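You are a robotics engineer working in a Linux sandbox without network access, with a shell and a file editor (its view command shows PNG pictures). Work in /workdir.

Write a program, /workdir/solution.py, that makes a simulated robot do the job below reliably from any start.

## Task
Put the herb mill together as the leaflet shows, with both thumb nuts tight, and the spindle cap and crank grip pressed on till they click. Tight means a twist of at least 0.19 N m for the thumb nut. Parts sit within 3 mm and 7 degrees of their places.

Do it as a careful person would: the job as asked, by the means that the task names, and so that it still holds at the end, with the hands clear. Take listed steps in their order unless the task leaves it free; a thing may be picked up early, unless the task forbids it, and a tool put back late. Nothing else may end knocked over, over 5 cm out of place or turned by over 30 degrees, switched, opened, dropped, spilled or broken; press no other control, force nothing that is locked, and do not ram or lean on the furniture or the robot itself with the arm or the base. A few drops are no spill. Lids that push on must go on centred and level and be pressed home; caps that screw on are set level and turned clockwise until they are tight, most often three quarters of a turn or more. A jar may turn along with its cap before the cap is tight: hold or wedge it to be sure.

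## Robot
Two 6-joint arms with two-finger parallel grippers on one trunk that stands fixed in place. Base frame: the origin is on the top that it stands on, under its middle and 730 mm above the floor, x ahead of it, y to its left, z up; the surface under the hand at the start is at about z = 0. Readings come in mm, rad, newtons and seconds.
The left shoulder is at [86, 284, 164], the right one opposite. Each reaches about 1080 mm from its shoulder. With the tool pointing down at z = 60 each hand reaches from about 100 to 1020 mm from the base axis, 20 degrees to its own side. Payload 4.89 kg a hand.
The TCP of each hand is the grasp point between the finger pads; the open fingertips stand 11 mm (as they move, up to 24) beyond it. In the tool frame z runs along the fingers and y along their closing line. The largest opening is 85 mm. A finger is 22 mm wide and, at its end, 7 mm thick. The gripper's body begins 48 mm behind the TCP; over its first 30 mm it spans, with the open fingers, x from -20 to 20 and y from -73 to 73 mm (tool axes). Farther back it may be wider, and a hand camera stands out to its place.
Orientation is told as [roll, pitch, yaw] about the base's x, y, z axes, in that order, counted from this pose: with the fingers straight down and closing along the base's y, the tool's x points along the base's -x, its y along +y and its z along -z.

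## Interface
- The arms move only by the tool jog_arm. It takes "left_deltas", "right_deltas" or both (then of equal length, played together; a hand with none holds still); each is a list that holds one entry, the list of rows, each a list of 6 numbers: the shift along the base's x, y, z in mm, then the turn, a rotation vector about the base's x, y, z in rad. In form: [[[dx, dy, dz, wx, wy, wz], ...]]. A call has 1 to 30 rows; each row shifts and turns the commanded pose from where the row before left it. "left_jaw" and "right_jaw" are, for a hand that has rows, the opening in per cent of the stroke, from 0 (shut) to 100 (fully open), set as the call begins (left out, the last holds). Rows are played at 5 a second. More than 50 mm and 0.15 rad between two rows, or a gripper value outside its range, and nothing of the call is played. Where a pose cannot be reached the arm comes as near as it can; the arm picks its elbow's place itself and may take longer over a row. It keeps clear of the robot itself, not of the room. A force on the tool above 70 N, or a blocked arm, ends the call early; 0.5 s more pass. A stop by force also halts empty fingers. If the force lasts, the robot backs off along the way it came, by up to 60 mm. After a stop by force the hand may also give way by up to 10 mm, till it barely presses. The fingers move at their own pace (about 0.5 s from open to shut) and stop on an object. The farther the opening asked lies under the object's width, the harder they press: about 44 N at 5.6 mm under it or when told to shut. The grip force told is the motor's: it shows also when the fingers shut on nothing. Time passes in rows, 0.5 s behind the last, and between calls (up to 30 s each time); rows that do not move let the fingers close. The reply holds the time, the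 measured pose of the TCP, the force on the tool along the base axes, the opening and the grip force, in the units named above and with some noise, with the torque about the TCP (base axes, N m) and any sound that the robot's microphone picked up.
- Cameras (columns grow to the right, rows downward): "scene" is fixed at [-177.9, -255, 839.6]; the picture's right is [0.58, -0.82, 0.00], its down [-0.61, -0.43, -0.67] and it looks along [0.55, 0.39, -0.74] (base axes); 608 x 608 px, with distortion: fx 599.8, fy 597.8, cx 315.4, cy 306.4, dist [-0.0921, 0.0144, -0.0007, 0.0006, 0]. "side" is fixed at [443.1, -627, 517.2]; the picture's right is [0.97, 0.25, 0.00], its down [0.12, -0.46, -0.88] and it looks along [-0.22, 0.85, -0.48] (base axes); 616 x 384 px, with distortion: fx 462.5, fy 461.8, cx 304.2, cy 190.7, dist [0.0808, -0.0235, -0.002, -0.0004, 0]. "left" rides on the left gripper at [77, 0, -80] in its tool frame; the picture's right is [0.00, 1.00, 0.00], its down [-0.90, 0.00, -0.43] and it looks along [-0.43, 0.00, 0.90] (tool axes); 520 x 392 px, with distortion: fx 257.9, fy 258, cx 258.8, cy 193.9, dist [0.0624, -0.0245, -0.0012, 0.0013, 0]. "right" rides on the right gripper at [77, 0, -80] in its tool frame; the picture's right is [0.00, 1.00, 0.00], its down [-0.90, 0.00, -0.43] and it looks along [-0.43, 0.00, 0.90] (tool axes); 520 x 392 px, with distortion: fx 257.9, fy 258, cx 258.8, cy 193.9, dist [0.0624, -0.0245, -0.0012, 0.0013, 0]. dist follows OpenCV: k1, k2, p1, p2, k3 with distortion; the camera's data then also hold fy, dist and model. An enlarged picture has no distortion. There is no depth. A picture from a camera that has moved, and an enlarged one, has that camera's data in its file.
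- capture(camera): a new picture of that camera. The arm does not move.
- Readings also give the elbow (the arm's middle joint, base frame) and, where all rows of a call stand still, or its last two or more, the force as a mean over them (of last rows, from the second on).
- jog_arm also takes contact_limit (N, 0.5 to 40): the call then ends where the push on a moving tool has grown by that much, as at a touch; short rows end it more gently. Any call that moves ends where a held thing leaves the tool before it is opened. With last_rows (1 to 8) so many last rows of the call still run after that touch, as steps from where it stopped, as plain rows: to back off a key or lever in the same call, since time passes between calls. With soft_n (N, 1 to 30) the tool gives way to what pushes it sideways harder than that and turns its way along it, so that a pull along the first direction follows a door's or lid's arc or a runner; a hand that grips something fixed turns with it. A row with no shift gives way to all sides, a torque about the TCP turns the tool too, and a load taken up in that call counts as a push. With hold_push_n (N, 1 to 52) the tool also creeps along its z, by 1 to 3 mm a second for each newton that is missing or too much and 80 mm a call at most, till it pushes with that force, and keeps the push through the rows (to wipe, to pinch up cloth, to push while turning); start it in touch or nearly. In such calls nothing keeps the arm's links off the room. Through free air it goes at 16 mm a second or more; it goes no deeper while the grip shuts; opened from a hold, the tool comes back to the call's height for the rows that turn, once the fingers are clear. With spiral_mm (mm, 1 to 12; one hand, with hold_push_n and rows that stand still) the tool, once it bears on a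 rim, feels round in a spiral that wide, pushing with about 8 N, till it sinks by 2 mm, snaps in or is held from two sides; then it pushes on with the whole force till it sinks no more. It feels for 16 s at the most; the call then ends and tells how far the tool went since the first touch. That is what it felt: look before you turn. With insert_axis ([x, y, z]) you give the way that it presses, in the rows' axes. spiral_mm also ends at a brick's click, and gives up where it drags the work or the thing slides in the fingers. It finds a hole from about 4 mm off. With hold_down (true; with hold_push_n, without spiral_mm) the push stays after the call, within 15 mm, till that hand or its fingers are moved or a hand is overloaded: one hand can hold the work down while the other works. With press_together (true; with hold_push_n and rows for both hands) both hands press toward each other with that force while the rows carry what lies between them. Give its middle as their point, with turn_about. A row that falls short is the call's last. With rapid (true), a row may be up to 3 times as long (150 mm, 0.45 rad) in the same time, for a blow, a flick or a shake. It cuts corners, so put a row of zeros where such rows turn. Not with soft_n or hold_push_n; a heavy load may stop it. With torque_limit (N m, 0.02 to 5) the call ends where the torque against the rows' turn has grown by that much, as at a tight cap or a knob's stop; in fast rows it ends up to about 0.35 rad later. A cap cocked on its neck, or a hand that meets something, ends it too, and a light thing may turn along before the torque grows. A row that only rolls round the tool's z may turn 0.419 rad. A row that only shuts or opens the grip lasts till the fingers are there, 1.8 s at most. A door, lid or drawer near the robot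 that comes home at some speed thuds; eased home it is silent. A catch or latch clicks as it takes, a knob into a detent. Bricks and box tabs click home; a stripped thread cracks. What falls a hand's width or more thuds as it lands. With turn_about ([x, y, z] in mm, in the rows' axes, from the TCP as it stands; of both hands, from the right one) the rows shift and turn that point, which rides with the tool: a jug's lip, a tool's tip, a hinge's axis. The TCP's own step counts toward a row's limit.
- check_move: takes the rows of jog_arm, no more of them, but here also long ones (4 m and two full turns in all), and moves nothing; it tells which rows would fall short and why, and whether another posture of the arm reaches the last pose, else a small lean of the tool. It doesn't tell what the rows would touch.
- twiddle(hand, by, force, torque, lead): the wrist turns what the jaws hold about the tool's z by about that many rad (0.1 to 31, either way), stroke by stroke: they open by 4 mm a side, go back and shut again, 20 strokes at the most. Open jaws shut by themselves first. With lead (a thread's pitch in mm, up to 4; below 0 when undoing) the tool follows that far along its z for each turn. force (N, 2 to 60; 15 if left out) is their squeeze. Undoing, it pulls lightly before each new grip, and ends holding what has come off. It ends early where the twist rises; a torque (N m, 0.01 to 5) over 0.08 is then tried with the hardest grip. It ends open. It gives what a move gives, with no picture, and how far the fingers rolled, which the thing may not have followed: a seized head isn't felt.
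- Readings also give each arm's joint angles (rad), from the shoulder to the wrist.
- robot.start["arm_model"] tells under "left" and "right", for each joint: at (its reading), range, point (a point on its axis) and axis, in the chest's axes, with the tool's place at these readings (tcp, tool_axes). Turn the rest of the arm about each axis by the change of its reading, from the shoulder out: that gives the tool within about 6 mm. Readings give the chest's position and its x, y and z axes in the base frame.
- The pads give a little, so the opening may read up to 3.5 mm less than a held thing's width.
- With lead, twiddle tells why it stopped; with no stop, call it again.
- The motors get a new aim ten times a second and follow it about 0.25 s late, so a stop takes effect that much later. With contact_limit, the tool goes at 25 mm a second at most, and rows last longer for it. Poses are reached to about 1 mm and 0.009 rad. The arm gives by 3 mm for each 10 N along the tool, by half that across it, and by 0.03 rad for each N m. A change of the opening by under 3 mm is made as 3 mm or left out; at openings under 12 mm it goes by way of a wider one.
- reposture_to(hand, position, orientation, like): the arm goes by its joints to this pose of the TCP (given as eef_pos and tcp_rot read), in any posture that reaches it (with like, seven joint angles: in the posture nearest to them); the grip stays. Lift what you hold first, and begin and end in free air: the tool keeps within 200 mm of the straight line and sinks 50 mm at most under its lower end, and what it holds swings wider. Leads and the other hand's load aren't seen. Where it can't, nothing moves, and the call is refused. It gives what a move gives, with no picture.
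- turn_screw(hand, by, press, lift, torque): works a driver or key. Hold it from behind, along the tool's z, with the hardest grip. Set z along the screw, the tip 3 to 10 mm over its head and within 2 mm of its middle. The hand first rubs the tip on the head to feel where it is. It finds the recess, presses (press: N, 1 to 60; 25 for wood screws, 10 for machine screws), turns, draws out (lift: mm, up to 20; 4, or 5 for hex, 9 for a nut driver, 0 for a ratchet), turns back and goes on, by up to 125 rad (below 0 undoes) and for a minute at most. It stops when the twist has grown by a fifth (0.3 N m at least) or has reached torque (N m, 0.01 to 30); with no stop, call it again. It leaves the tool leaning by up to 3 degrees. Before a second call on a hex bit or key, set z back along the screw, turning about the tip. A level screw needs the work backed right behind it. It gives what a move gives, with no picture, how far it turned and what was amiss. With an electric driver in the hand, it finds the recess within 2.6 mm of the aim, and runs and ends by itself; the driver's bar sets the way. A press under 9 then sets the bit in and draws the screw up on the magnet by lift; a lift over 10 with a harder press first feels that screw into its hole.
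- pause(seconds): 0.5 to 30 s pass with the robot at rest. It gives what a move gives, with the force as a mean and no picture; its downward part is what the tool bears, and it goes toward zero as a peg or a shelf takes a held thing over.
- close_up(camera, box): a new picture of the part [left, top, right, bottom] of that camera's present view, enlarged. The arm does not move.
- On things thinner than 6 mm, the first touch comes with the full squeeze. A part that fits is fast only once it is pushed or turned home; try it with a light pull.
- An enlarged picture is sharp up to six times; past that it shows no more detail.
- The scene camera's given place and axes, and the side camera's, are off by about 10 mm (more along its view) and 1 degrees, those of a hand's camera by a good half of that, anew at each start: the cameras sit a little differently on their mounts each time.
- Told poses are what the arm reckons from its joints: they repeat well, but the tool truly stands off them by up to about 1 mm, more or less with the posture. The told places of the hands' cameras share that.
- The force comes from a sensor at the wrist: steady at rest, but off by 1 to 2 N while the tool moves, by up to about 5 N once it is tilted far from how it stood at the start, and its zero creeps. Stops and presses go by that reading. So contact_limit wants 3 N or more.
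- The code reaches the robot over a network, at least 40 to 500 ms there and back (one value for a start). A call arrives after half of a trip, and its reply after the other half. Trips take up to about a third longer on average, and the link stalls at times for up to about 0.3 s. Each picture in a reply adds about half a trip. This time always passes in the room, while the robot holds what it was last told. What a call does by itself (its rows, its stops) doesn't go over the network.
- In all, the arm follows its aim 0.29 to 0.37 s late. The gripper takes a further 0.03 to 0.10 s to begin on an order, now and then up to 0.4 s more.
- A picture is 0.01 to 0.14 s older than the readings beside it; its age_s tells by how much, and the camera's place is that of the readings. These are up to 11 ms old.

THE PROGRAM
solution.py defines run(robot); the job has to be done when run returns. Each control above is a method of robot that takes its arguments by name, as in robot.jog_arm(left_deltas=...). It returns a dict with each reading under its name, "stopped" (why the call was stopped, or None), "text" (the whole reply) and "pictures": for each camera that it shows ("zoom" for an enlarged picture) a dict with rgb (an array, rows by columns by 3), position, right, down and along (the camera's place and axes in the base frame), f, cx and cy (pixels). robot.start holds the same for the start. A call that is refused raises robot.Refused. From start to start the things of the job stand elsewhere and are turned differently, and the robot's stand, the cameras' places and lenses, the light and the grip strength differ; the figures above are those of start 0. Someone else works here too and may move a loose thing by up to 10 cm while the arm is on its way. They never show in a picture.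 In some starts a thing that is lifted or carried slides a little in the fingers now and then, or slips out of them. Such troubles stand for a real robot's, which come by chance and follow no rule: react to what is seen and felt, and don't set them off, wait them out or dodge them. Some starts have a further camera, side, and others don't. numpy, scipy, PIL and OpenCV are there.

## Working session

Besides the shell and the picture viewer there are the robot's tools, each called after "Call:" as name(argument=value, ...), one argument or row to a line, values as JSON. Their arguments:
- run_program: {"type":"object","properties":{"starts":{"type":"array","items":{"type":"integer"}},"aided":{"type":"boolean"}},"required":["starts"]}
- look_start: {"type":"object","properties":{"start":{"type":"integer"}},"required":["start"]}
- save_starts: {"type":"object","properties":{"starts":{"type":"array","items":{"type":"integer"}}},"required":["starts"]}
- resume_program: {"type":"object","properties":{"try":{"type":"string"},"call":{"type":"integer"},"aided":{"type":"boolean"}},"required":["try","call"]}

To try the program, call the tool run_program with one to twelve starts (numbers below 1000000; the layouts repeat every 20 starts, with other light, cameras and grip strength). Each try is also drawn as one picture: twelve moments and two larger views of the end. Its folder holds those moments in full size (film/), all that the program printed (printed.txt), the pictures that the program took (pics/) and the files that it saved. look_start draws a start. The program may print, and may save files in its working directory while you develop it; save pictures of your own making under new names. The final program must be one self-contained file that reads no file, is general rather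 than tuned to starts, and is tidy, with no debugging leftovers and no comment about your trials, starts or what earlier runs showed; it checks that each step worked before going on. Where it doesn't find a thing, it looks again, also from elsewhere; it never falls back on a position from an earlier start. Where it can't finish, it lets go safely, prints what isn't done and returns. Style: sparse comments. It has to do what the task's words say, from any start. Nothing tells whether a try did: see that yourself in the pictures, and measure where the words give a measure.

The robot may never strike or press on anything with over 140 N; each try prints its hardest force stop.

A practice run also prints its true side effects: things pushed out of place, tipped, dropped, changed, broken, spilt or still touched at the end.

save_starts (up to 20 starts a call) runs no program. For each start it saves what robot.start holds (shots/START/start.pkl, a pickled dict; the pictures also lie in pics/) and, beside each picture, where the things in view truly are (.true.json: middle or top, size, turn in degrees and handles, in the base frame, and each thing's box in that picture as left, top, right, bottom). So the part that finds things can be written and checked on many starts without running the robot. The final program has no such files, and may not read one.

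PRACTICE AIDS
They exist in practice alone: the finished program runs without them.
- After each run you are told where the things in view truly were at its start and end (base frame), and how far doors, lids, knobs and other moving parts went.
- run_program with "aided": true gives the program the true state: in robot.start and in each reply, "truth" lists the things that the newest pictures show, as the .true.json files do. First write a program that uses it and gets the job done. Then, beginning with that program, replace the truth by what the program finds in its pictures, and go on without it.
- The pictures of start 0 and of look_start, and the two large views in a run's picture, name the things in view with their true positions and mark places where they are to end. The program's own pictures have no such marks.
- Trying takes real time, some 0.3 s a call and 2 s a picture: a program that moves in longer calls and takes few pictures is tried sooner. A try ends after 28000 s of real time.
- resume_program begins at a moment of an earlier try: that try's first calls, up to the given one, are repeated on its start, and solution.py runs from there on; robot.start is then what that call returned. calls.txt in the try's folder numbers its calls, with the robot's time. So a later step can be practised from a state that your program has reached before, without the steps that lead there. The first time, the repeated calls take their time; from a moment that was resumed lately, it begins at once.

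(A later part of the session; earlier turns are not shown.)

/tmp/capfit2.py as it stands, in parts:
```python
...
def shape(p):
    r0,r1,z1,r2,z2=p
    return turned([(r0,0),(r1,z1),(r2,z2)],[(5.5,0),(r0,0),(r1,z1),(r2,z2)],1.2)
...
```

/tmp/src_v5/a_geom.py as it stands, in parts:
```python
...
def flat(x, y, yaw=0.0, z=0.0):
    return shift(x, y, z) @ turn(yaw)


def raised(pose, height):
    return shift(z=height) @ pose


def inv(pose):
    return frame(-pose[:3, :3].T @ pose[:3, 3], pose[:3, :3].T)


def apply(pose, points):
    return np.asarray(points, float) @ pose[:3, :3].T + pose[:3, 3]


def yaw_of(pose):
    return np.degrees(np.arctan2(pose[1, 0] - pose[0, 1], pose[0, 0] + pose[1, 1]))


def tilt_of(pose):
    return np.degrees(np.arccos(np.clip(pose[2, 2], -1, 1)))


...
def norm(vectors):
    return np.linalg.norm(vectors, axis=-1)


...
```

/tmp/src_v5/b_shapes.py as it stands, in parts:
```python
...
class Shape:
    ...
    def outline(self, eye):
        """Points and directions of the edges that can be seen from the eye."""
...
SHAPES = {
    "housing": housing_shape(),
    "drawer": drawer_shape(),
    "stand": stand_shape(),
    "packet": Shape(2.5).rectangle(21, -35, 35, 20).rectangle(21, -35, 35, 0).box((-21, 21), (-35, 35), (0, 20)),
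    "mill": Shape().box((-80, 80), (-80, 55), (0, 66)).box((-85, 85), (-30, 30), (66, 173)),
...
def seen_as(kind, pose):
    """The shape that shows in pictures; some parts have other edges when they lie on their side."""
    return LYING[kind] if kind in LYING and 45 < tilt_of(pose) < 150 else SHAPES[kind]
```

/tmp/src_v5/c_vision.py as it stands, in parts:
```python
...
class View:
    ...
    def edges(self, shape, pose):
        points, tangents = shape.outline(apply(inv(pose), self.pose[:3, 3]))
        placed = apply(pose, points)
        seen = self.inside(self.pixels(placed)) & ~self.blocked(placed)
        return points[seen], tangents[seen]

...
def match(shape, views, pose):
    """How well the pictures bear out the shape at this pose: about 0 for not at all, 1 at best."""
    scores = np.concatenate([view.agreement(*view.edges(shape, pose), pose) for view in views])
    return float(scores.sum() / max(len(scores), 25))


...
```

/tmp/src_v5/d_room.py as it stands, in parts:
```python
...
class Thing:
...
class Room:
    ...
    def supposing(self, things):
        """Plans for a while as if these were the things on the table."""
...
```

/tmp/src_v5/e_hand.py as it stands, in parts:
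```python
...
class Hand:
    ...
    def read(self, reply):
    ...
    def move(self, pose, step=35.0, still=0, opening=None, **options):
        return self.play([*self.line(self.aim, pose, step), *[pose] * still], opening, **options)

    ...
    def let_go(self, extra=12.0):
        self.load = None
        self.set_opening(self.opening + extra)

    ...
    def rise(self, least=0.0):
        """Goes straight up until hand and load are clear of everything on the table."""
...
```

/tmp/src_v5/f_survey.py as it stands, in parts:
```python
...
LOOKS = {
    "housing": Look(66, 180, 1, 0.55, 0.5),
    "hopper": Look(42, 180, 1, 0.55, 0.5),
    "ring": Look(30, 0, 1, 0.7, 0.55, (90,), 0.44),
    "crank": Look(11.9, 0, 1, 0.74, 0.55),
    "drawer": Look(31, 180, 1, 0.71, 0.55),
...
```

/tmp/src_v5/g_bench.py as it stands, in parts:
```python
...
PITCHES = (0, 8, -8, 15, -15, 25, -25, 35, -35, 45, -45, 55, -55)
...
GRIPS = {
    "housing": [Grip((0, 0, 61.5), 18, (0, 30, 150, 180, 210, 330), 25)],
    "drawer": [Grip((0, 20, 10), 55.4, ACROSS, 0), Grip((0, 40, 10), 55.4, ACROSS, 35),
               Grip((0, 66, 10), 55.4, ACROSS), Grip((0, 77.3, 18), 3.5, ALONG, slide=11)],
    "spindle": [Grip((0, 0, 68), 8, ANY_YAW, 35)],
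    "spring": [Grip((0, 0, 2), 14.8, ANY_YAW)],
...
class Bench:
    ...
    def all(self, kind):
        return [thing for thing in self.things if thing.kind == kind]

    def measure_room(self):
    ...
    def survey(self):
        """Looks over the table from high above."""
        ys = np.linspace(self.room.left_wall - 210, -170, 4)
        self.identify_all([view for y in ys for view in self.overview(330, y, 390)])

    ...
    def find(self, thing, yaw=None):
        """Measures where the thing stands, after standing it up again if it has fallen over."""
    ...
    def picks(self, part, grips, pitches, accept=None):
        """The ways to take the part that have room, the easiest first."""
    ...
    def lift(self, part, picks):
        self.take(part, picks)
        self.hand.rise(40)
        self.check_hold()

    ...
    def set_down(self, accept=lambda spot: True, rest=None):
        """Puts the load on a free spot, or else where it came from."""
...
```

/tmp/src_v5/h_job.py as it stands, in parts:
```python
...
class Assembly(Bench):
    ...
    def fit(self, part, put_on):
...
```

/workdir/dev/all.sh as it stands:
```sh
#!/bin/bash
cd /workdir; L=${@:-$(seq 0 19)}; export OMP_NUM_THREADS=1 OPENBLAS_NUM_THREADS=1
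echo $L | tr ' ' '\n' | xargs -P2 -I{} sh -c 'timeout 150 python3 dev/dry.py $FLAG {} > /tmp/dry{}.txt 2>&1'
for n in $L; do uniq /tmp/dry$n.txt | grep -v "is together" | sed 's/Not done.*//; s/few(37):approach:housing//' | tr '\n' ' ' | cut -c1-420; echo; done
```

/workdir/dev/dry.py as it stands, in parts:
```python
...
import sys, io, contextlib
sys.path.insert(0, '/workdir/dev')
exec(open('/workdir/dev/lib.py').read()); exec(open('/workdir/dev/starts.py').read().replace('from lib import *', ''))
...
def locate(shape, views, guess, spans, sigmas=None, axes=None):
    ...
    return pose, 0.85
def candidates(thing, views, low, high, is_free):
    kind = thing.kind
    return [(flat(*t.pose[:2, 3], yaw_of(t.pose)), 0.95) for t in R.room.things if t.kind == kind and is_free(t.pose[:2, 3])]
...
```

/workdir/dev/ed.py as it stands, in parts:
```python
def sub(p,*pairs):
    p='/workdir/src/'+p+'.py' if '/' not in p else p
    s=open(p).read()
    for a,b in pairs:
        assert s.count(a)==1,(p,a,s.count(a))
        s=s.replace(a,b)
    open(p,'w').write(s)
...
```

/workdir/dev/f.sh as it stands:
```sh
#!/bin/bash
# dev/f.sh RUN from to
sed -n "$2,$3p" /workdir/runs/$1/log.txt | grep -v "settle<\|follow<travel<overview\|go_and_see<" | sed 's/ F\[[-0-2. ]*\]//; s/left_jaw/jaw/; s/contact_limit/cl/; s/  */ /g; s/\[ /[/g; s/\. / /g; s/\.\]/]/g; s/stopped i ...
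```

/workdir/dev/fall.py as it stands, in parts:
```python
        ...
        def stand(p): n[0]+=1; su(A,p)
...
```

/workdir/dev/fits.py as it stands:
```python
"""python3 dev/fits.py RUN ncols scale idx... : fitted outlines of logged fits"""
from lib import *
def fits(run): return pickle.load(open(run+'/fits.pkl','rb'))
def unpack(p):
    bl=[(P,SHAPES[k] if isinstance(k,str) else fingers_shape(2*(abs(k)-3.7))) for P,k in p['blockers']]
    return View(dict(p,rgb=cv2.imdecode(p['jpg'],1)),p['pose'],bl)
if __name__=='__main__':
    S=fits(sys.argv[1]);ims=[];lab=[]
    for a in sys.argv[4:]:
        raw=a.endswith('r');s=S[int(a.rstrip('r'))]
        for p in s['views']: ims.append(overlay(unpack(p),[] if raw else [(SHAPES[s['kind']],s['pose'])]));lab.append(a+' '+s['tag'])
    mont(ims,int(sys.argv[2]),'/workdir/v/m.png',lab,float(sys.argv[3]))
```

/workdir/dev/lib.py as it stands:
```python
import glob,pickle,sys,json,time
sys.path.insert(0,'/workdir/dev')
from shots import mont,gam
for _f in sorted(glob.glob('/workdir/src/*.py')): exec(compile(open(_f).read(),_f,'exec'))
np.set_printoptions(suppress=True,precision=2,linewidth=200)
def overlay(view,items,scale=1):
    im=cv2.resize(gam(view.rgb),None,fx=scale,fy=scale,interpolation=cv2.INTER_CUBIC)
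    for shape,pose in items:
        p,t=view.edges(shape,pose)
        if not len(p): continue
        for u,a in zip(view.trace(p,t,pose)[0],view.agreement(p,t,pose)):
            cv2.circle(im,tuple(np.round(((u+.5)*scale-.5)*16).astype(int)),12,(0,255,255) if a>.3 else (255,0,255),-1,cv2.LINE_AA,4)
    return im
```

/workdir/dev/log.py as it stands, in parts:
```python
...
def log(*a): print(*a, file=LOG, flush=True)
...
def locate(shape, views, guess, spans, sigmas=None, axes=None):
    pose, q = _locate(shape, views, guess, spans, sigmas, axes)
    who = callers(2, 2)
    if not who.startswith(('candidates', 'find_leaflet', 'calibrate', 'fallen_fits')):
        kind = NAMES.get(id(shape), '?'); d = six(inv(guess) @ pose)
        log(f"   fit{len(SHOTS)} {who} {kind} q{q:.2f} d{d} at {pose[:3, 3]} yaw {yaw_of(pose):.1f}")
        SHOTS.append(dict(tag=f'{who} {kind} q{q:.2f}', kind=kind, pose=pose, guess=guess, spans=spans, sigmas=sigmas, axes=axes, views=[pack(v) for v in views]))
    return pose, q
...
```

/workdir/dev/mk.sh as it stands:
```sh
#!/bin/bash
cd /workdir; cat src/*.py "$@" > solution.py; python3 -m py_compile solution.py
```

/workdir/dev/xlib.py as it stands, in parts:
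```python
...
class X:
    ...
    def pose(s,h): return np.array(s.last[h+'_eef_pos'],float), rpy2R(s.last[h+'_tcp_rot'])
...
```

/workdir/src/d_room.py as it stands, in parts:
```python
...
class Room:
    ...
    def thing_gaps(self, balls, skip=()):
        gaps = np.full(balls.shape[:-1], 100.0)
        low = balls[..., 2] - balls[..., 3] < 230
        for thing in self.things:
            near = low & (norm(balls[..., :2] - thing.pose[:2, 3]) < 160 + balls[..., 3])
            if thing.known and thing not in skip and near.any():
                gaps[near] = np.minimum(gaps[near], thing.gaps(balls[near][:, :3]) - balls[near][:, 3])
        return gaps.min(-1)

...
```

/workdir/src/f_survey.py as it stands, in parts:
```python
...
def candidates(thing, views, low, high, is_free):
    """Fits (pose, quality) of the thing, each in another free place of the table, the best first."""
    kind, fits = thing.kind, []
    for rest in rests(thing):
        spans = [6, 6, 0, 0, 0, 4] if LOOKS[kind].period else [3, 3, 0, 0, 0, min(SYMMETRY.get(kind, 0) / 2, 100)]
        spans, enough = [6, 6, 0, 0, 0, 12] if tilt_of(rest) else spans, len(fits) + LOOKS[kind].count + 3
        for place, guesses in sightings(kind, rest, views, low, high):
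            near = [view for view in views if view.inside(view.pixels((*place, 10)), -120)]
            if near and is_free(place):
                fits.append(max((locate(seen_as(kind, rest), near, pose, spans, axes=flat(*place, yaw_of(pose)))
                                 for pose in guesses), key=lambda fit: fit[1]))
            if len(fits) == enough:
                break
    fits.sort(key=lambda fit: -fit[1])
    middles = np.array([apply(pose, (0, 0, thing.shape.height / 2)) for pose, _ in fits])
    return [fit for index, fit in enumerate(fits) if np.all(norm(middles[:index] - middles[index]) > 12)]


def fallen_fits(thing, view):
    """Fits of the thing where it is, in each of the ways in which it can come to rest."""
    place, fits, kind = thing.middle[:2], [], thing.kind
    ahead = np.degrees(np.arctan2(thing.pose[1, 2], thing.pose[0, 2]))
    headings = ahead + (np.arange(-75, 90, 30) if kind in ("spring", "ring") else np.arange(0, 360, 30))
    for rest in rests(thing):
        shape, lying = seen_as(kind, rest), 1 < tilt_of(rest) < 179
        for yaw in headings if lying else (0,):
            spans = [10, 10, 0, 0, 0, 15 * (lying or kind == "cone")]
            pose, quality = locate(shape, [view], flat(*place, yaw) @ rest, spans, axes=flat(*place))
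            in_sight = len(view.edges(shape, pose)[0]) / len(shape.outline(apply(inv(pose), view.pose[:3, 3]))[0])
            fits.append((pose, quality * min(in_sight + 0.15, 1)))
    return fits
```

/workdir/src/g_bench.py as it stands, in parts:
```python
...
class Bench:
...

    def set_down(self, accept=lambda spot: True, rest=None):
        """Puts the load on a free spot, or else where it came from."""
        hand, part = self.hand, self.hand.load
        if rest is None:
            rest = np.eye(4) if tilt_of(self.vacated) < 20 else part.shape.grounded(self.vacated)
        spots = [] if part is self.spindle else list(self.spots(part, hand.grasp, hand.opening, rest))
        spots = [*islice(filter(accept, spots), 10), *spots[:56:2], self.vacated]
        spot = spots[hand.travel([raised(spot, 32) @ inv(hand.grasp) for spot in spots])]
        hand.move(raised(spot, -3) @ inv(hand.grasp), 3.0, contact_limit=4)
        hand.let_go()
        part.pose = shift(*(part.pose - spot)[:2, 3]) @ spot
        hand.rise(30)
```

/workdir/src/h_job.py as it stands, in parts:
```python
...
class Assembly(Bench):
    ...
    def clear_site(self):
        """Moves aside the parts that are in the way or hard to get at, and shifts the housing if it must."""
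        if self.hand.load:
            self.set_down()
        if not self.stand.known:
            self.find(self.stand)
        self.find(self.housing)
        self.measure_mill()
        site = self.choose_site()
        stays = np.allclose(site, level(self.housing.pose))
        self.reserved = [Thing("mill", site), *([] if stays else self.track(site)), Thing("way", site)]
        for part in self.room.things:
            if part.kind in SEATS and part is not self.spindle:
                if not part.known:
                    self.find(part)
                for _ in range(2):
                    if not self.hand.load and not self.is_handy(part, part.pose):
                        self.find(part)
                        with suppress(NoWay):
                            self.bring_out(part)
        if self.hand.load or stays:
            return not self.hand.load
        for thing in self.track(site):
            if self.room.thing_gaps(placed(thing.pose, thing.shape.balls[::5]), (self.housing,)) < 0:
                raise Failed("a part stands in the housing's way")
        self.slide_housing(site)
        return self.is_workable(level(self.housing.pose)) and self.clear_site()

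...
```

```bash
cd /workdir && for s in 151 154; do echo "--- $s"; grep -n "candidates\|inspect\|fallen\|^==\|!!" runs/051_start$s/log.txt | sed 's/  */ /g' | cut -c1-150 | sed -n '10,60p'; done
```

```text
--- 151
21: candidates packet fit8 0.81@360,-272,t0 0.48@246,466,t0 0.46@387,-272,t0 0.43@418,507,t0
22: candidates nut fit9 0.90@389,-35,t0 0.84@475,-44,t0 0.60@340,-20,t0 0.55@232,-49,t0
23: candidates nut fit10 0.84@475,-44,t0 0.60@340,-20,t0 0.55@232,-49,t0 0.47@399,-227,t0
24: candidates cone fit11 0.79@229,-48,t0 0.42@339,-20,t0 0.33@160,219,t0 0.32@401,-227,t0
25: candidates cap fit12 0.84@337,-22,t0 0.59@158,219,t0 0.41@104,-54,t0 0.39@400,-230,t0
26: candidates spring fit13 0.65@154,221,t0 0.40@363,-310,t0 0.28@548,327,t0 0.28@299,-307,t0
27: candidates grip fit14 0.64@94,-53,t0 0.51@397,-223,t0 0.44@255,444,t0 0.33@114,-235,t0
28: candidates spring fit15 0.65@154,221,t0 0.40@363,-310,t0 0.28@548,327,t0 0.28@299,-307,t0
30:#41 t72 go_and_see<inspect<identify l [186.3 192.7 34.1] [ 0. 20. -45.] w85.2 g0 F[ 2. -1. 1.] head pan, tilt: [0.3, 1.031]
31: fit16 inspect<identify spring q0.05 d[ 0.8 -4.2 0. 0. 0. 0. ] at [155.3 217.2 0. ] yaw 0.0
32: fit17 inspect<identify cap q0.05 d[ 1.5 -0.7 0. 0. 0. 0. ] at [156.8 216.5 0. ] yaw 0.0
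33: fit18 inspect<identify cone q0.03 d[ 0.3 3.1 0. 0. 0. -1.8] at [155.7 220.3 0. ] yaw -1.8
34: fit19 inspect<identify nut q0.05 d[2.6 2.7 0. 0. 0. 0. ] at [157.9 219.9 0. ] yaw 0.0
36:#45 t81 go_and_see<inspect<identify l [ 440.8 -314.7 55.6] [-0. 0. -5.] w85.2 g0 F[-0. -0. 0.] head pan, tilt: [0.3, 1.031]
37: fit20 inspect<identify spring q0.17 d[-1.4 -5.7 0. 0. 0. 0. ] at [ 361.8 -315.3 0. ] yaw 0.0
38: fit21 inspect<identify cap q0.17 d[-0.7 2.8 0. 0. 0. 0. ] at [ 361.1 -312.5 0. ] yaw 0.0
39: fit22 inspect<identify cone q0.09 d[-2. 3.1 0. 0. 0. 13.9] at [ 359.8 -312.2 0. ] yaw 13.9
40: fit23 inspect<identify nut q0.09 d[-2.4 0.6 0. 0. 0. 0. ] at [ 359.4 -314.7 0. ] yaw 0.0
41: candidates grip fit24 0.64@94,-53,t0 0.51@397,-223,t0 0.44@255,444,t0 0.33@114,-235,t0
43:#49 t88 go_and_see<inspect<identify l [172.6 -57.9 79.1] [-0. 0. -5.] w85.2 g0 F[-0. -0. -0.] head pan, tilt: [0.3, 1.031]
44: fit25 inspect<identify grip q0.83 d[-0.2 0.3 0. 0. 0. 0. ] at [ 94.2 -52.8 0. ] yaw 0.0
45: fit26 inspect<identify cap q0.23 d[3.2 1.2 0. 0. 0. 0. ] at [ 97.4 -51.6 0. ] yaw 0.0
46: fit27 inspect<identify cone q0.18 d[ 2. 2.5 0. 0. 0. -5.4] at [ 96.2 -50.3 0. ] yaw -5.4
47: fit28 inspect<identify nut q0.44 d[0.8 0.7 0. 0. 0. 0. ] at [ 95. -52.1 0. ] yaw 0.0
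49:== clear_site 
51:#53 t94 go_and_see<inspect<see l [393.8 106.5 199.7] [ 0. 20. -5.] w85.2 g0 F[ 1. -1. 0.] head pan, tilt: [0.3, 1.031]
52: fit29 inspect<see housing q0.94 d[-0.3 -0.1 0. 0. 0. -0. ] at [353.5 120.8 0. ] yaw -16.5
56:== choose_site 
59:#61 t104 go_and_see<inspect<see l [405.2 331.8 92.8] [ 0. -0. -65.] w85.2 g0 F[-0. -0. 0.] head pan, tilt: [0.3, 1.031]
60: fit31 inspect<see ring q0.99 d[-0.2 -0.1 0. 0. 0. 0. ] at [370.5 400.9 0. ] yaw 0.0
61:== bring_out ring
72:== set_down 
78:#80 t134 go_and_see<inspect<see l [200.3 -2.7 100.8] [ 0. 0. -75.] w85.2 g0 F[-0. -0. -0.] head pan, tilt: [0.3, 1.031]
79: fit35 inspect<see crank q0.80 d[ 0.1 -0.2 0. 0. 0. -0.1] at [212.6 73.6 0. ] yaw -173.9
80:== bring_out crank
91:== set_down 
97:#99 t165 go_and_see<inspect<see l [236.3 372.5 106.4] [ 0. 20. -21.] w85.2 g0 F[ 2. -1. 0.] head pan, tilt: [0.3, 1.031]
98: fit39 inspect<see drawer q0.85 d[-1.1 -0.1 0. 0. 0. 0.4] at [167.6 387.7 0. ] yaw -92.1
99:== bring_out drawer
111:== set_down 
116:!! bring_out: the drawer has shifted in the fingers
117:!! clear_site: the drawer has shifted in the fingers
119:== clear_site 
122:#121 t212 go_and_see<inspect<see l [324.8 106.6 222.1] [ 0. 0. 180.] w85.2 g0 F[ 0. -0. -0.] head pan, tilt: [0.3, 1.031]
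123: fit43 inspect<see housing q0.86 d[-0.5 -0.1 0. 0. 0. -0.1] at [353.1 120.9 0. ] yaw -16.5
127:== choose_site 
130:#129 t224 go_and_see<inspect<see l [219.8 314.3 105.7] [ 0. 20. -60.] w85.2 g0 F[ 2. -1. 0.] head pan, tilt: [0.3, 1.031]
131: fit45 inspect<see drawer q0.78 d[ 0.5 -0. 0. 0. 0. -0.1] at [170.4 350.7 0. ] yaw -90.1
132:== bring_out drawer
143:== set_down 
150:#149 t271 go_and_see<inspect<see l [284.3 -77.8 63.1] [ -0. -0. -135.] w85.2 g0 F[ 0. -0. 0.] head pan, tilt: [0.3, 1.031]
--- 154
21: candidates packet fit8 0.93@259,-272,t0 0.62@273,-216,t0 0.62@513,430,t0 0.60@368,-216,t0
22: candidates nut fit9 0.89@156,-137,t0 0.80@226,-140,t0 0.50@141,184,t0 0.48@222,132,t0
23: candidates nut fit10 0.80@226,-140,t0 0.50@141,184,t0 0.48@222,132,t0 0.39@217,-73,t0
24: candidates cone fit11 0.79@136,187,t0 0.39@218,129,t0 0.30@142,-30,t0 0.15@517,388,t0
25: candidates cap fit12 0.81@218,129,t0 0.58@231,231,t0 0.57@140,-32,t0 0.26@572,531,t0
26: candidates spring fit13 0.74@228,230,t0 0.42@521,391,t0 0.31@96,22,t0 0.27@570,526,t0
27: candidates grip fit14 0.23@558,524,t0 0.13@511,388,t0 0.09@95,41,t0 0.09@113,19,t0
28: candidates crank fit15 0.73@140,-32,t0 0.40@98,18,t0 0.39@570,532,t0 0.25@230,229,t0
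30:#41 t62 go_and_see<inspect<identify l [192.9 10.1 108.1] [-0. 0. 15.] w85.3 g0 F[ 0. -1. 0.] 
31: fit16 inspect<identify crank q0.81 d[0.1 0.9 0. 0. 0. 0. ] at [138.9 -32.2 0. ] yaw 131.9
32: fit17 inspect<identify nut q0.31 d[-0.4 -1.1 0. 0. 0. 0. ] at [138.5 -33.3 0. ] yaw 0.0
33: fit18 inspect<identify cone q0.15 d[ 3. -2.9 0. 0. 0. 10.9] at [141.9 -35.1 0. ] yaw 10.9
34: fit19 inspect<identify cap q0.42 d[-0.2 0.5 0. 0. 0. 0. ] at [138.6 -31.7 0. ] yaw 0.0
35: candidates drawer fit20 0.68@542,403,t0 0.42@496,-221,t0 0.41@399,-222,t0 0.39@231,-221,t0
37:#45 t72 go_and_see<inspect<identify l [532.8 380.6 118.5] [ -0. 20. -65.] w85.3 g0 F[ 0. -1. 0.] 
38: fit21 inspect<identify drawer q0.67 d[-0.3 -0.8 0. 0. 0. 0.8] at [542.6 402.6 0. ] yaw 51.0
39: candidates spring fit22 0.83@509,474,t0 0.74@228,230,t0 0.33@211,503,t0 0.27@570,526,t0
40: candidates grip fit23 0.23@558,524,t0 0.11@513,388,t0 0.09@95,41,t0 0.09@113,19,t0
42:== clear_site 
44:#49 t80 go_and_see<inspect<see l [390.3 45.1 220. ] [ -0. 20. -65.] w85.3 g0 F[ 1. -1. 0.] 
45: fit24 inspect<see housing q0.85 d[-0.5 0.5 0. 0. 0. 0.1] at [366.1 100. 0. ] yaw 34.5
49:== choose_site 
52:#57 t87 go_and_see<inspect<see l [ 460.3 -149.3 169.7] [ -0. 0. -25.] w85.3 g0 F[ 0. 0. -0.] 
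53: fit26 inspect<see hopper q0.89 d[-0.8 0. 0. 0. 0. 0.7] at [ 392.8 -114.4 0. ] yaw 79.5
54:== bring_out hopper
62:== set_down 
68:#73 t111 go_and_see<inspect<see l [540. 383.7 118. ] [ 0. 20. -55.] w85.3 g0 F[ 0. -2. 0.] 
69: fit30 inspect<see drawer q0.68 d[ 1.1 -0. 0. 0. 0. -2.4] at [543.3 403.5 0. ] yaw 48.6
70:== bring_out drawer
81:== set_down 
87:#92 t139 go_and_see<inspect<see l [131. 140.7 67.9] [ -0. 20. -90.] w85.3 g0 F[ 1. -0. 0.] 
88: fit34 inspect<see cone q0.87 d[-0.2 -0.3 0. 0. 0. 0.5] at [136. 187.1 0. ] yaw 8.6
89:== bring_out cone
100:== set_down 
106:#111 t168 go_and_see<inspect<see l [509.3 452.9 40.2] [ -0. 35. -75.] w85.3 g0 F[ 1. -1. 2.] 
107: fit38 inspect<see spring q0.08 d[-1.7 4.1 0. 0. 0. 0. ] at [506.9 477.9 0. ] yaw 0.0
110: candidates spring fit39 0.39@446,411,t0 0.33@426,425,t90 0.32@436,337,t90 0.25@457,536,t0
112:#122 t178 go_and_see<inspect<identify l [441.3 334.9 84.1] [ -0. 0. -90.] w85.3 g0 F[-0. -0. 0.] 
113: fit40 fallen spring 0.19@443,419,t0,y0 0.19@445,401,t90,y14 0.17@445,401,t90,y28 0.17@443,412,t90,y2
114: fit41 inspect<identify nut q0.08 d[ 2.9 -2.5 0. 0. 0. 0. ] at [446.1 416.3 0. ] yaw 0.0
115: fit42 inspect<identify cone q0.05 d[ 1.4 -2.8 0. 0. 0. 7.2] at [444.6 416.1 0. ] yaw 7.2
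116: fit43 inspect<identify cap q0.12 d[-0.4 -2.6 0. 0. 0. 0. ] at [442.8 416.3 0. ] yaw 0.0
118:#126 t182 go_and_see<inspect<identify l [441.7 375.5 66.8] [ 0. 20. -70.] w85.3 g0 F[ 0. -1. 1.] 
119: fit44 fallen spring 0.22@428,425,t0,y0 0.21@434,429,t90,y-14 0.20@434,431,t90,y-13 0.16@419,425,t90,y-72
120: fit45 inspect<identify nut q0.12 d[-3. 2.6 0. 0. 0. 0. ] at [425.4 427.3 0. ] yaw 0.0
121: fit46 inspect<identify cone q0.06 d[ -1.6 0.8 0. 0. 0. -11.7] at [426.8 425.5 0. ] yaw -11.7
122: fit47 inspect<identify cap q0.15 d[-1.9 3. 0. 0. 0. 0. ] at [426.6 427.7 0. ] yaw 0.0
124:#130 t188 go_and_see<inspect<identify l [452. 262.5 88.3] [ 0. 0. -70.] w85.3 g0 F[-0. 0. 0.] 
125: fit48 fallen spring 0.38@434,328,t90,y-164 0.38@434,330,t90,y-164 0.21@426,333,t0,y0 0.10@435,336,t90,y-135
126: fit49 inspect<identify nut q0.12 d[-3. 1.8 0. 0. 0. 0. ] at [426. 328. 0.] yaw 0.0
127: fit50 inspect<identify cone q0.28 d[-2.4 -2. 0. 0. 0. 1.6] at [426.6 324.2 0. ] yaw 1.6
```

```bash
cd /workdir && dev/f.sh 051_start154 81 86 170; grep -n "candidates\|fallen\|inspect<see\|^==\|!!" runs/051_start154/log.txt | sed 's/  */ /g' | cut -c1-130 | awk -F: '$1>125' | head -24; dev/f.sh 051_start151 143 149 170; python3 dev/fits.py runs/051_start154 3 0.6 48 48r 38
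```

```text
== set_down 
#86 t131 follow<travel<set_down l [212.2 227 68.4] [-0 45 -90] w3.9 g25 
#87 t133 set_down<bring_out<clear_site l [212.5 226.8 48.8] [-0 45 -90] w3.9 g25 cl=4  TOUCH
#88 t135 set_opening<let_go<set_down l [212.5 226.9 48.8] [-0 45 -90] w16.1 g0 jaw=18.7 
#89 t136 rise<set_down<bring_out l [211.9 227 78.8] [-0 45 -90] w16.1 g0 
#91 t138 follow<travel<go_and_see l [131 140.7 67.9] [-0 20 -90] w85.3 g0 jaw=100 
131: fit52 fallen spring 0.15@456,535,t0,y0 0.15@455,534,t90,y78 0.14@464,548,t90,y-58 0.13@451,544,t90,y-90
137: fit56 fallen spring 0.13@448,315,t90,y-165 0.11@448,316,t90,y-167 0.11@447,292,t90,y158 0.10@446,318,t90,y-141
143: fit60 fallen spring 0.20@449,436,t90,y173 0.20@450,437,t90,y-179 0.16@458,419,t0,y0 0.15@461,422,t90,y-146
147:== sweep 
173: candidates spring fit64 0.28@723,-122,t0 0.20@375,-320,t90 0.19@709,322,t0 0.18@360,-317,t90
174: candidates grip fit65 0.54@218,-71,t0 0.21@578,-126,t0 0.21@638,-126,t0 0.14@220,-116,t0
175: candidates spring fit66 0.28@723,-122,t0 0.20@375,-320,t90 0.19@709,322,t0 0.18@360,-317,t90
178: fit67 fallen spring 0.16@716,-108,t90,y-88 0.14@715,-118,t90,y83 0.14@709,-125,t90,y2 0.14@713,-109,t90,y-59
182: candidates grip fit71 0.54@218,-71,t0 0.21@578,-126,t0 0.21@638,-126,t0 0.14@220,-116,t0
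189:== sweep 
215: candidates spring fit76 0.33@300,-299,t0 0.26@574,506,t0 0.21@372,-330,t90 0.20@281,-319,t90
216: candidates spring fit77 0.33@300,-299,t0 0.26@574,506,t0 0.21@372,-330,t90 0.20@281,-319,t90
219: fit78 fallen spring 0.19@290,-305,t90,y89 0.19@290,-293,t90,y-91 0.18@295,-288,t90,y-12 0.13@293,-289,t90,y3
226: fit82 fallen spring 0.08@578,499,t90,y-17 0.08@570,512,t90,y-83 0.08@579,501,t90,y35 0.07@574,506,t90,y83
233: fit86 fallen spring 0.31@361,-325,t90,y87 0.30@361,-330,t0,y0 0.28@362,-325,t90,y91 0.23@359,-327,t90,y65
251:== stand_clear 
== set_down 
#142 t255 follow<travel<set_down l [360.3 225.4 179.5] [-0 -25 -48] w56.0 g23 head pan, tilt: [0.3, 1.031]
#143 t259 follow<travel<set_down l [263.1 262.3 63.3] [0 -25 -135] w56.0 g22 head pan, tilt: [0.3, 1.031]
#144 t262 set_down<bring_out<clear_site l [263.4 262.3 41 ] [0 -25 -135] w56.0 g23 cl=4 head pan, tilt: [0.3, 1.031] |  TOUCH
#145 t263 set_opening<let_go<set_down l [263.4 262.4 41 ] [0 -25 -135] w68.0 g0 jaw=80 head pan, tilt: [0.3, 1.031]
#146 t265 rise<set_down<bring_out l [263.6 262.3 71.2] [0 -25 -135] w68.0 g0 head pan, tilt: [0.3, 1.031]
#148 t270 follow<travel<go_and_see l [284.3 -77.8 63.1] [-0 -0 -135] w85.2 g0 jaw=100 head pan, tilt: [0.3, 1.031]
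```

View /workdir/v/m.png

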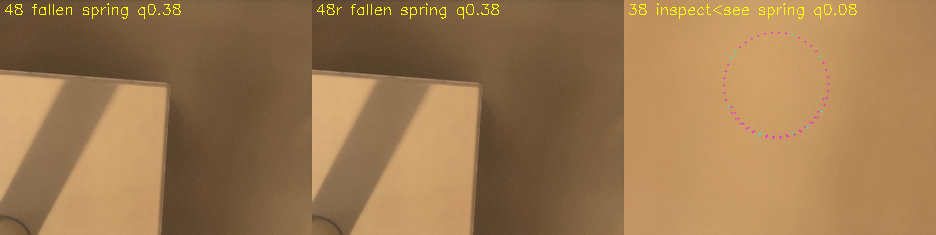

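```bash
cd /workdir && cat > /tmp/st.py <<'E'
import glob,re,numpy as np
out=[]
for f in sorted(glob.glob('runs/04[4-9]*/log.txt')+glob.glob('runs/05*/log.txt')):
    last=None
    for l in open(f):
        m=re.match(r'#\d+ t\d+ (\S+) l \[([^\]]*)\]',l)
        if not m: continue
        z=float(m[2].split()[2])
        if m[1].startswith('set_down<') and last is not None: out.append((round(32-(last-z),1),f[5:-8],m[1],'TOUCH' in l))
        last=z
v=np.array([o[0] for o in out]); print(len(v),np.percentile(v,[0,5,50,90,95,100]))
for o in sorted(out)[-22:]: print(o)
E
python3 /tmp/st.py
cat > /tmp/sight.py <<'E'
import sys; sys.path.insert(0,'/workdir/dev')
from fits import *
for r in sorted(glob.glob('runs/051*')+glob.glob('runs/048*'))[int(sys.argv[1])::2]:
    S=fits(r); V=None; row=[]
    for s in S[:24]:
        if not s['tag'].startswith('candidates') or len(s['views'])!=16: continue
        if V is None: V=[unpack(p) for p in s['views']]; seen=[]
        sh=SHAPES[s['kind']]; P=s['pose']
        for v,p in zip(V,s['views']): v.blockers=v.blockers[:1]+[(q,SHAPES[k]) for k,q in seen if norm((q-P)[:3,3])>5]
        sg=sorted((len(v.edges(sh,P)[0])/len(sh.outline(apply(inv(P),v.pose[:3,3]))[0]) for v in V),reverse=True)
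        q=match(sh,V,P)
        if q>LOOKS[s['kind']].sure or q>.6: seen.append((s['kind'],P))
        if sg[0]<.85 and s['kind']!='packet': row.append(f"{s['kind']} q{q:.2f} {sg[0]:.2f}/{sum(sg):.2f}")
    print(r[5:],'; '.join(row),flush=True)
E
(python3 /tmp/sight.py 0 & python3 /tmp/sight.py 1; wait)
```

```text
207 [-3.3  -0.9   0.3   1.64  2.54 20.8 ]
(1.6, '050_start25', 'set_down<stand_up<find', True)
(1.7, '045_start118', 'set_down<bring_out<clear_site', True)
(1.8, '044_start100', 'set_down<check_hold<approach', True)
(1.8, '050_start9', 'set_down<stand_up<find', True)
(1.9, '044_start104', 'set_down<bring_out<clear_site', True)
(2.1, '048_start123', 'set_down<bring_out<clear_site', True)
(2.3, '045_start117', 'set_down<bring_out<clear_site', True)
(2.3, '048_start126', 'set_down<stand_up<find', True)
(2.3, '050_start9', 'set_down<stand_up<find', True)
(2.4, '045_start117', 'set_down<bring_out<clear_site', True)
(2.4, '049_start6', 'set_down<stand_up<find', True)
(2.6, '050_start9', 'set_down<stand_up<find', True)
(3.0, '049_start25', 'set_down<stand_up<find', True)
(4.5, '045_start112', 'set_down<bring_out<clear_site', True)
(4.7, '050_start24', 'set_down<stand_up<find', True)
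(4.8, '051_start158', 'set_down<slide_in<fit', True)
(5.8, '044_start104', 'set_down<bring_out<clear_site', True)
(5.9, '048_start122', 'set_down<bring_out<clear_site', True)
(7.6, '049_start6', 'set_down<stand_up<find', True)
(9.7, '051_start151', 'set_down<bring_out<clear_site', True)
(12.4, '051_start154', 'set_down<bring_out<clear_site', True)
(20.8, '045_start118', 'set_down<check_hold<lift', True)
048_start120 
048_start121 
048_start122 
048_start123 
048_start125 
048_start124 housing q0.88 0.79/4.03
048_start127 
048_start126 housing q0.79 0.75/4.56; grip q0.00 0.00/0.00
048_start129 hopper q0.84 0.56/0.60
048_start128 hopper q0.81 0.55/0.59
051_start151 housing q0.81 0.82/4.86
051_start150 
051_start153 hopper q0.86 0.63/1.08
051_start152 
051_start155 
051_start154 crank q0.72 0.73/2.22; crank q0.72 0.73/2.22; spring q0.88 0.29/0.29
051_start157 housing q0.82 0.77/5.05
051_start156 
051_start159 spring q0.92 0.17/0.34
051_start158 housing q0.84 0.77/2.60; hopper q0.83 0.80/2.71; spindle q-0.09 0.50/0.50
```

```bash
cd /workdir && python3 - <<'E'
import sys; sys.path.insert(0,'/workdir/dev')
from ed import *
sub('f_survey',
('''def candidates(thing, views, low, high, is_free):''','''def fit_at_rest(shape, views, guess, spans):
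    """Slides and turns the shape on the table; the match counts less where much of it is out of sight."""
    pose, quality = locate(shape, views, guess, spans, axes=flat(*apply(guess, (0, 0, shape.height / 2))[:2]))
    in_sight = max(len(view.edges(shape, pose)[0]) / len(shape.outline(apply(inv(pose), view.pose[:3, 3]))[0])
                   for view in views)
    return pose, quality * min(in_sight + 0.15, 1)


def candidates(thing, views, low, high, is_free):'''))
E
grep -n "def grounded" -A8 src/b_shapes.py; grep -n "def seen_as" -A8 src/b_shapes.py; grep -n "height" src/b_shapes.py; grep -n "def level" -A4 src/a_geom.py;  grep -n "def flat" -A4 src/a_geom.py; grep -n "fallen_fits\|candidates\|locate" dev/dry.py
```

```text
82:    def grounded(self, pose):
83-        """The shape so turned, with its middle over the origin and its lowest point on the table."""
84-        points = self.points @ pose[:3, :3].T
85-        middle = (points.min(0) + points.max(0)) / 2
86-        return frame(-np.r_[middle[:2], points[:, 2].min()], pose[:3, :3])
87-
88-    @cached_property
89-    def height(self):
90-        return max(block[2] + block[5] for block in self.blocks)
248:def seen_as(kind, pose):
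249-    """The shape that shows in pictures; some parts have other edges when they lie on their side."""
250-    return LYING[kind] if kind in LYING and 45 < tilt_of(pose) < 150 else SHAPES[kind]
251-
252-
50:        """A turned body from (radius, height) pairs; its outline depends on the point of view."""
89:    def height(self):
210:    for height in (0, 93, 178, 263, 300):
211:        shape.line(height * up - 205 * EY, height * up + 205 * EY)
64:def level(pose):
65-    return flat(*pose[:2, 3], yaw_of(pose), pose[2, 3])
66-
67-
68-def wrap(angle, period=360.0):
40:def flat(x, y, yaw=0.0, z=0.0):
41-    return shift(x, y, z) @ turn(yaw)
42-
43-
44-def raised(pose, height):
93:def locate(shape, views, guess, spans, sigmas=None, axes=None):
105:def candidates(thing, views, low, high, is_free):
```

```bash
cd /workdir && python3 - <<'E'
import sys; sys.path.insert(0,'/workdir/dev')
from ed import *
sub('f_survey',
('''def fit_at_rest(shape, views, guess, spans):
    """Slides and turns the shape on the table; the match counts less where much of it is out of sight."""
    pose, quality = locate(shape, views, guess, spans, axes=flat(*apply(guess, (0, 0, shape.height / 2))[:2]))
''','''def fit_at_rest(kind, views, guess, spans, place):
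    """Slides the thing and turns it about the place; the match counts less where much of it is out of sight."""
    shape = seen_as(kind, guess)
    pose, quality = locate(shape, views, guess, spans, axes=flat(*place, yaw_of(guess)))
'''),
('''                fits.append(max((locate(seen_as(kind, rest), near, pose, spans, axes=flat(*place, yaw_of(pose)))
                                 for pose in guesses), key=lambda fit: fit[1]))
''','''                tried = [fit_at_rest(kind, near, pose, spans, place) for pose in guesses]
                fits.append(max(tried, key=lambda fit: fit[1]))
'''),
('''        shape, lying = seen_as(kind, rest), 1 < tilt_of(rest) < 179
        for yaw in headings if lying else (0,):
            spans = [10, 10, 0, 0, 0, 15 * (lying or kind == "cone")]
            pose, quality = locate(shape, [view], flat(*place, yaw) @ rest, spans, axes=flat(*place))
            in_sight = len(view.edges(shape, pose)[0]) / len(shape.outline(apply(inv(pose), view.pose[:3, 3]))[0])
            fits.append((pose, quality * min(in_sight + 0.15, 1)))
''','''        lying = 1 < tilt_of(rest) < 179
        spans = [10, 10, 0, 0, 0, 15 * (lying or kind == "cone")]
        for yaw in headings if lying else (0,):
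            fits.append(fit_at_rest(kind, [view], flat(*place, yaw) @ rest, spans, place))
'''))
sub('g_bench',
('''    def set_down(self, accept=lambda spot: True, rest=None):
        """Puts the load on a free spot, or else where it came from."""
''','''    def set_down(self, accept=lambda spot: True, rest=None, shunned=()):
        """Puts the load on a free spot, or else where it came from; if it touches too soon, it goes elsewhere."""
'''),
('''        spots = [] if part is self.spindle else list(self.spots(part, hand.grasp, hand.opening, rest))
''','''        with self.room.supposing([*self.things, *shunned]):
            spots = [] if part is self.spindle else list(self.spots(part, hand.grasp, hand.opening, rest))
'''),
('''        hand.move(raised(spot, -3) @ inv(hand.grasp), 3.0, contact_limit=4)
        hand.let_go()
''','''        hand.move(raised(spot, -3) @ inv(hand.grasp), 3.0, contact_limit=4)
        if (part.pose - spot)[2, 3] > 6 and not shunned:
            hand.rise(30)
            return self.set_down(accept, rest, [Thing(part.kind, spot)])
        hand.let_go()
'''))
sub('h_job',
('''        if not self.stand.known:
            self.find(self.stand)
        self.find(self.housing)
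''','''        for thing in self.things:
            if not thing.known and thing.kind != "packet":
                self.find(thing)
        self.find(self.housing)
'''),
('''                if not part.known:
                    self.find(part)
                for _ in range(2):''','''                for _ in range(2):'''))
s=open('dev/log.py').read().replace("'calibrate', 'fallen_fits'))","'calibrate', 'fallen_fits', 'fit_at_rest'))"); open('dev/log.py','w').write(s)
E
sed -n 60,125p dev/dry.py; grep -n "LYING" -B1 -A6 src/b_shapes.py | sed -n 1,30p
```

```text
            if callers(2, 1) == 'turn_crank': s.notes.append(f"TURN{yaw_of(inv(s.one('housing').pose) @ s.one('crank').pose):.0f}")
            r[h + '_eef_pos'] = list(s.P[h][:3, 3]); r[h + '_tcp_rot'] = list(Rotation.from_matrix(s.P[h][:3, :3] @ DOWN).as_euler('xyz'))
            r['clock'] = round(r['clock'] + len(rows) * .2 + .9, 1)
            if 'hold_push_n' in k or callers(2, 1) == 'pinch' and k.get('left_jaw') == 0:
                r['text'] = 'heard: snap'
                if callers(2, 1) == 'pinch':
                    t = s.P[h][:3, 2]; s.notes.append(f"PINCH lean{tilt_of(s.P[h] @ FLIP):.0f} head{wrap(np.degrees(np.arctan2(-t[1], -t[0])) - yaw_of(s.one('crank').pose)):.0f}")
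                elif s.held and s.held.kind == 'grip': s.notes.append('NOPINCH')
            if 'torque_limit' in k: r['stopped'] = 'torque'
            r['left_moment'] = [0, 0, .35 * (callers(2, 1) == 'tighten')]
            if VERB: print('   ', s.calls, callers(), s.P[h][:3, 3], np.degrees(r[h + '_tcp_rot']).round(), r[h + '_gripper_width'])
        return r
    def check_move(s, **k): return dict(text='every row is in reach')
    def twiddle(s, **k):
        s.tw += 1; return dict(s.r, stopped='the twist at the wrist rose to the torque asked for')
    def pause(s, **k): return s.r
    def close_up(s, camera, box):
        C = s.P[camera] @ shift(77, 0, -80) @ turn(-25.51, EY) @ turn(90); z = 520 / (box[2] - box[0])
        return dict(s.r, text='', pictures=dict(zoom=dict(rgb=IMG, position=C[:3, 3], right=C[:3, 0], down=C[:3, 1], along=C[:3, 2], f=258 * z, cx=(258.8 - box[0]) * z, cy=(193.9 - box[1]) * z)))
if '-p' in sys.argv:
    sys.argv.remove('-p'); _pinch = Assembly.pinch; Assembly.pinch = lambda s, g: _pinch(s, g) if abs(yaw_of(inv(s.housing.pose) @ s.crank.pose)) > 20 else False
IMG = np.zeros((392, 520, 3), np.uint8)
def callers(n=2, k=4):
    out = []; f = sys._getframe(n)
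    while f and len(out) < k:
        if f.f_code.co_name not in ('play', 'move', '<lambda>', '<genexpr>', '<listcomp>', 'wrapped', 'once', 'attempt', 'zoom', 'view'): out.append(f.f_code.co_name)
        f = f.f_back
    return '<'.join(out)
NAMES = {id(v): k for k, v in SHAPES.items()}
def _vinit(self, picture, pose, blockers=()):
    self.rgb, self.pose, self.blockers = picture["rgb"], pose, list(blockers)
    self.focal, self.centre = picture["f"], np.array([picture["cx"], picture["cy"]]); self.size = np.array(self.rgb.shape[1::-1])
View.__init__ = _vinit
def locate(shape, views, guess, spans, sigmas=None, axes=None):
    kind = NAMES.get(id(shape))
    if kind is None: return guess, 1.0
    t = min([t for t in R.room.things if t.kind == kind], key=lambda t: norm((t.pose - guess)[:3, 3]))
    if norm((t.pose - guess)[:3, 3]) > max(spans[:3]) * 1.5 + 3: return guess, 0.1
    pose = t.pose.copy()
    per = SYMMETRY.get(kind)
    d = yaw_of(guess) - yaw_of(pose)
    pose = pose @ turn(d - (wrap(d, per) if per else 0))
    n = sum(len(v.edges(shape, pose)[0]) for v in views)
    if n < 40: R.notes.append(f'few({n}):{callers(2,1)}:{kind}')
    return pose, 0.85
def candidates(thing, views, low, high, is_free):
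    kind = thing.kind
    return [(flat(*t.pose[:2, 3], yaw_of(t.pose)), 0.95) for t in R.room.things if t.kind == kind and is_free(t.pose[:2, 3])]
def table_ends(view): return R.room.far_wall - 6, R.room.left_wall - 6
def find_leaflet(views, far): return R.room.leaflet, 1.0
def traced(cls, *names):
    for name in names:
        def make(f, name):
            def wrapped(self, *a, **k):
                kind = getattr(a[0], 'kind', '') if a else ''
                if VERB: print('==', name, kind)
                t = time.process_time(); r = f(self, *a, **k); t = time.process_time() - t
                if name == 'bring_out': R.notes.append(f'out:{kind}>{a[0].pose[0,3]:.0f},{a[0].pose[1,3]:.0f}')
                if name == 'choose_site' and np.abs(r - self.housing.pose).max() > .3: R.notes.append(f'site{six(inv(self.housing.pose) @ r)[[0,1,5]].round()}')
                if name == 'take' and tilt_of(self.hand.pose @ FLIP) > 1: R.notes.append(f'pitch:{kind}:{tilt_of(self.hand.pose @ FLIP):.0f}')
                if t > 8: R.notes.append(f'slow:{name}:{kind}:{t:.0f}')
                return r
            return wrapped
        setattr(cls, name, make(getattr(cls, name), name))
traced(Assembly, 'choose_site', 'bring_out', 'slide_housing', 'set_down', 'take')
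if __name__ == '__main__':
242-}
243:LYING = {"spring": turned([(7, 1), (7, 11)], [(7, z) for z in (0.3, 3, 6, 9, 11.7)], 1.0),
244-         "cone": turned([(15.6, 0), (15.6, 8), (8.6, 20)], [(15.6, 0), (8.6, 20)], 1.2),
245-         "grip": turned(GRIP_PROFILE, GRIP_PROFILE[::4], 1.2)}
246-
247-
248-def seen_as(kind, pose):
249-    """The shape that shows in pictures; some parts have other edges when they lie on their side."""
250:    return LYING[kind] if kind in LYING and 45 < tilt_of(pose) < 150 else SHAPES[kind]
251-
252-
```

```bash
cd /workdir && cat > dev/under.py <<'E'


# ---- dev only: a set-down onto a part that the planner does not know of
def under_test(self):
    self.measure_room(); self.survey()
    for kind, other in (('hopper', 'cap'), ('cone', 'spring')):
        part, low = self.all(kind)[0], self.all(other)[0]
        self.find(low); self.find(part)
        self.lift(part, self.picks(part, GRIPS[kind], PITCHES))
        low.known = False
        real, calls = self.spots, []
        def spots(*a):
            calls.append(1)
            if len(calls) == 1:
                return [flat(*(low.pose[:2, 3] + ((20, 0) if kind == 'hopper' else (8, 0))), y) for y in range(0, 360, 45)]
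            return real(*a)
        self.spots = spots
        self.set_down(); self.spots = real
        print(kind, 'tries', len(calls), part.pose[:3, 3].round(), other, low.pose[:3, 3].round())
        self.find(low); print('found', low.pose[:3, 3].round())
Assembly.steps = lambda self: [('under test', lambda: under_test(self))]
E
awk 'length>120' src/*.py; dev/all.sh 3 11 | tail -4; dev/mk.sh dev/log.py dev/under.py
```

```text
--- 3 The nut took a twist of 0.35 N m.    clock 563 calls 256 cpu 22 site[ 84. 140.   0.] pitch:drawer:35 out:drawer>500,-160 pitch:nut:25 out:nut>200,-70 pitch:cone:55 out:cone>170,-160 pitch:housing:15 PINCH lean90 head30 

--- 11 The nut took a twist of 0.35 N m.    clock 603 calls 272 cpu 26 pitch:ring:15 out:ring>380,350 out:crank>200,50 pitch:drawer:15 out:drawer>260,260 out:cap>320,-70 pitch:spring:25 out:spring>170,-100 pitch:grip:25 out:grip>230,-160 PINCH lean90 head-70 
```

Call:
run_program(
  starts=[30],
  aided=true,
)

```text
start 30: the program ran to its end; ended at 185 s after 126 calls; force stops 0; side effects: none; picture: runs/052_start30/film.png
truly, at the start (base frame, mm): mill housing middle [362.0, 98.0, 52.0], turned 82.0 degrees; catch drawer middle [436.0, 427.0, 19.0], turned -107.0 degrees; spindle middle [403.0, 243.0, 59.0], turned -68.0 degrees; burr spring middle [252.0, 142.0, 6.0], turned -131.0 degrees; cone burr middle [190.0, 286.0, 10.0], turned -23.0 degrees; ring burr middle [371.0, 332.0, 15.0], turned -55.0 degrees; hopper middle [418.0, -115.0, 21.0], turned 91.0 degrees; crank middle [298.0, -144.0, 10.0], turned 91.0 degrees; thumb nut middle [208.0, 203.0, 11.0], turned -121.0 degrees; thumb nut middle [237.0, -177.0, 11.0], turned -121.0 degrees; spindle cap middle [506.0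, -200.0, 8.0], turned -157.0 degrees; crank grip middle [195.0, -4.0, 16.0], turned 139.0 degrees; cornflower tea packet middle [460.0, -272.0, 10.0], turned -90.0 degrees; spindle stand middle [403.0, 243.0, 15.0], turned -68.0 degrees; leaflet middle [630.0, 46.0, 133.0], turned -89.0 degrees; marigold tea packet middle [360.0, -272.0, 10.0], turned -90.0 degrees
truly, at the end (base frame, mm): mill housing middle [362.0, 98.0, 52.0], turned 82.0 degrees; catch drawer middle [436.0, 427.0, 19.0], turned -107.0 degrees; spindle middle [403.0, 243.0, 59.0], turned -68.0 degrees; burr spring middle [252.0, 142.0, 6.0], turned -131.0 degrees; cone burr middle [200.0, 80.0, 10.0], turned -66.0 degrees; ring burr middle [371.0, 332.0, 15.0], turned -55.0 degrees; hopper middle [410.0, -102.0, 21.0], turned -135.0 degrees; crank middle [298.0, -144.0, 10.0], turned 91.0 degrees; thumb nut middle [208.0, 203.0, 11.0], turned -121.0 degrees; thumb nut middle [237.0, -177.0, 11.0], turned -121.0 degrees; spindle cap middle [506.0, -200.0, 8.0], turned -157.0 degrees; crank grip middle [195.0, -4.0, 16.0], turned 139.0 degrees; cream mailer left back ear middle [411.0, -425.0, 2.0], turned to 0.0 degrees (shut 90.0, open 0.0); cream mailer back wall middle [412.0, -540.0, 2.0], turned to -0.0 degrees (shut 90.0, open 0.0); cream mailer middle [327.0, -540.0, 2.0], turned -90.0 degrees; cream mailer left outer wall middle [327.0, -418.0, 2.0], turned to -0.0 degrees (shut 90.0, open 0.0)
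truly, parts that move: cream mailer left back ear turns from 90 (shut) to 0 (open) degrees: 0 at the start, 0 to 0 on the way, 0 at the end; cream mailer back wall turns from 90 (shut) to 0 (open) degrees: -0 at the start, -0 to -0 on the way, -0 at the end; cream mailer left outer wall turns from 90 (shut) to 0 (open) degrees: -0 at the start, -0 to -0 on the way, -0 at the end; cream mailer left lid wing turns from 90 (shut) to 0 (open) degrees: 0 at the start, 0 to 0 on the way, 0 at the end; cream mailer left inner wall turns from 90 (shut) to 0 (open) degrees: 0 at the start, 0 to 0 on the way, 0 at the end
hopper tries 2 [ 410. -101.    0.] cap [ 506. -200.    0.]
found [ 506. -200.    0.]
cone tries 2 [200.  80.   0.] spring [252. 143.   0.]
found [252. 143.   0.]
The herb mill is together.
```

```bash
cd /workdir && dev/mk.sh dev/log.py && rm -rf /tmp/src_v6 && cp -r src /tmp/src_v6
```

```text
(no output)
```

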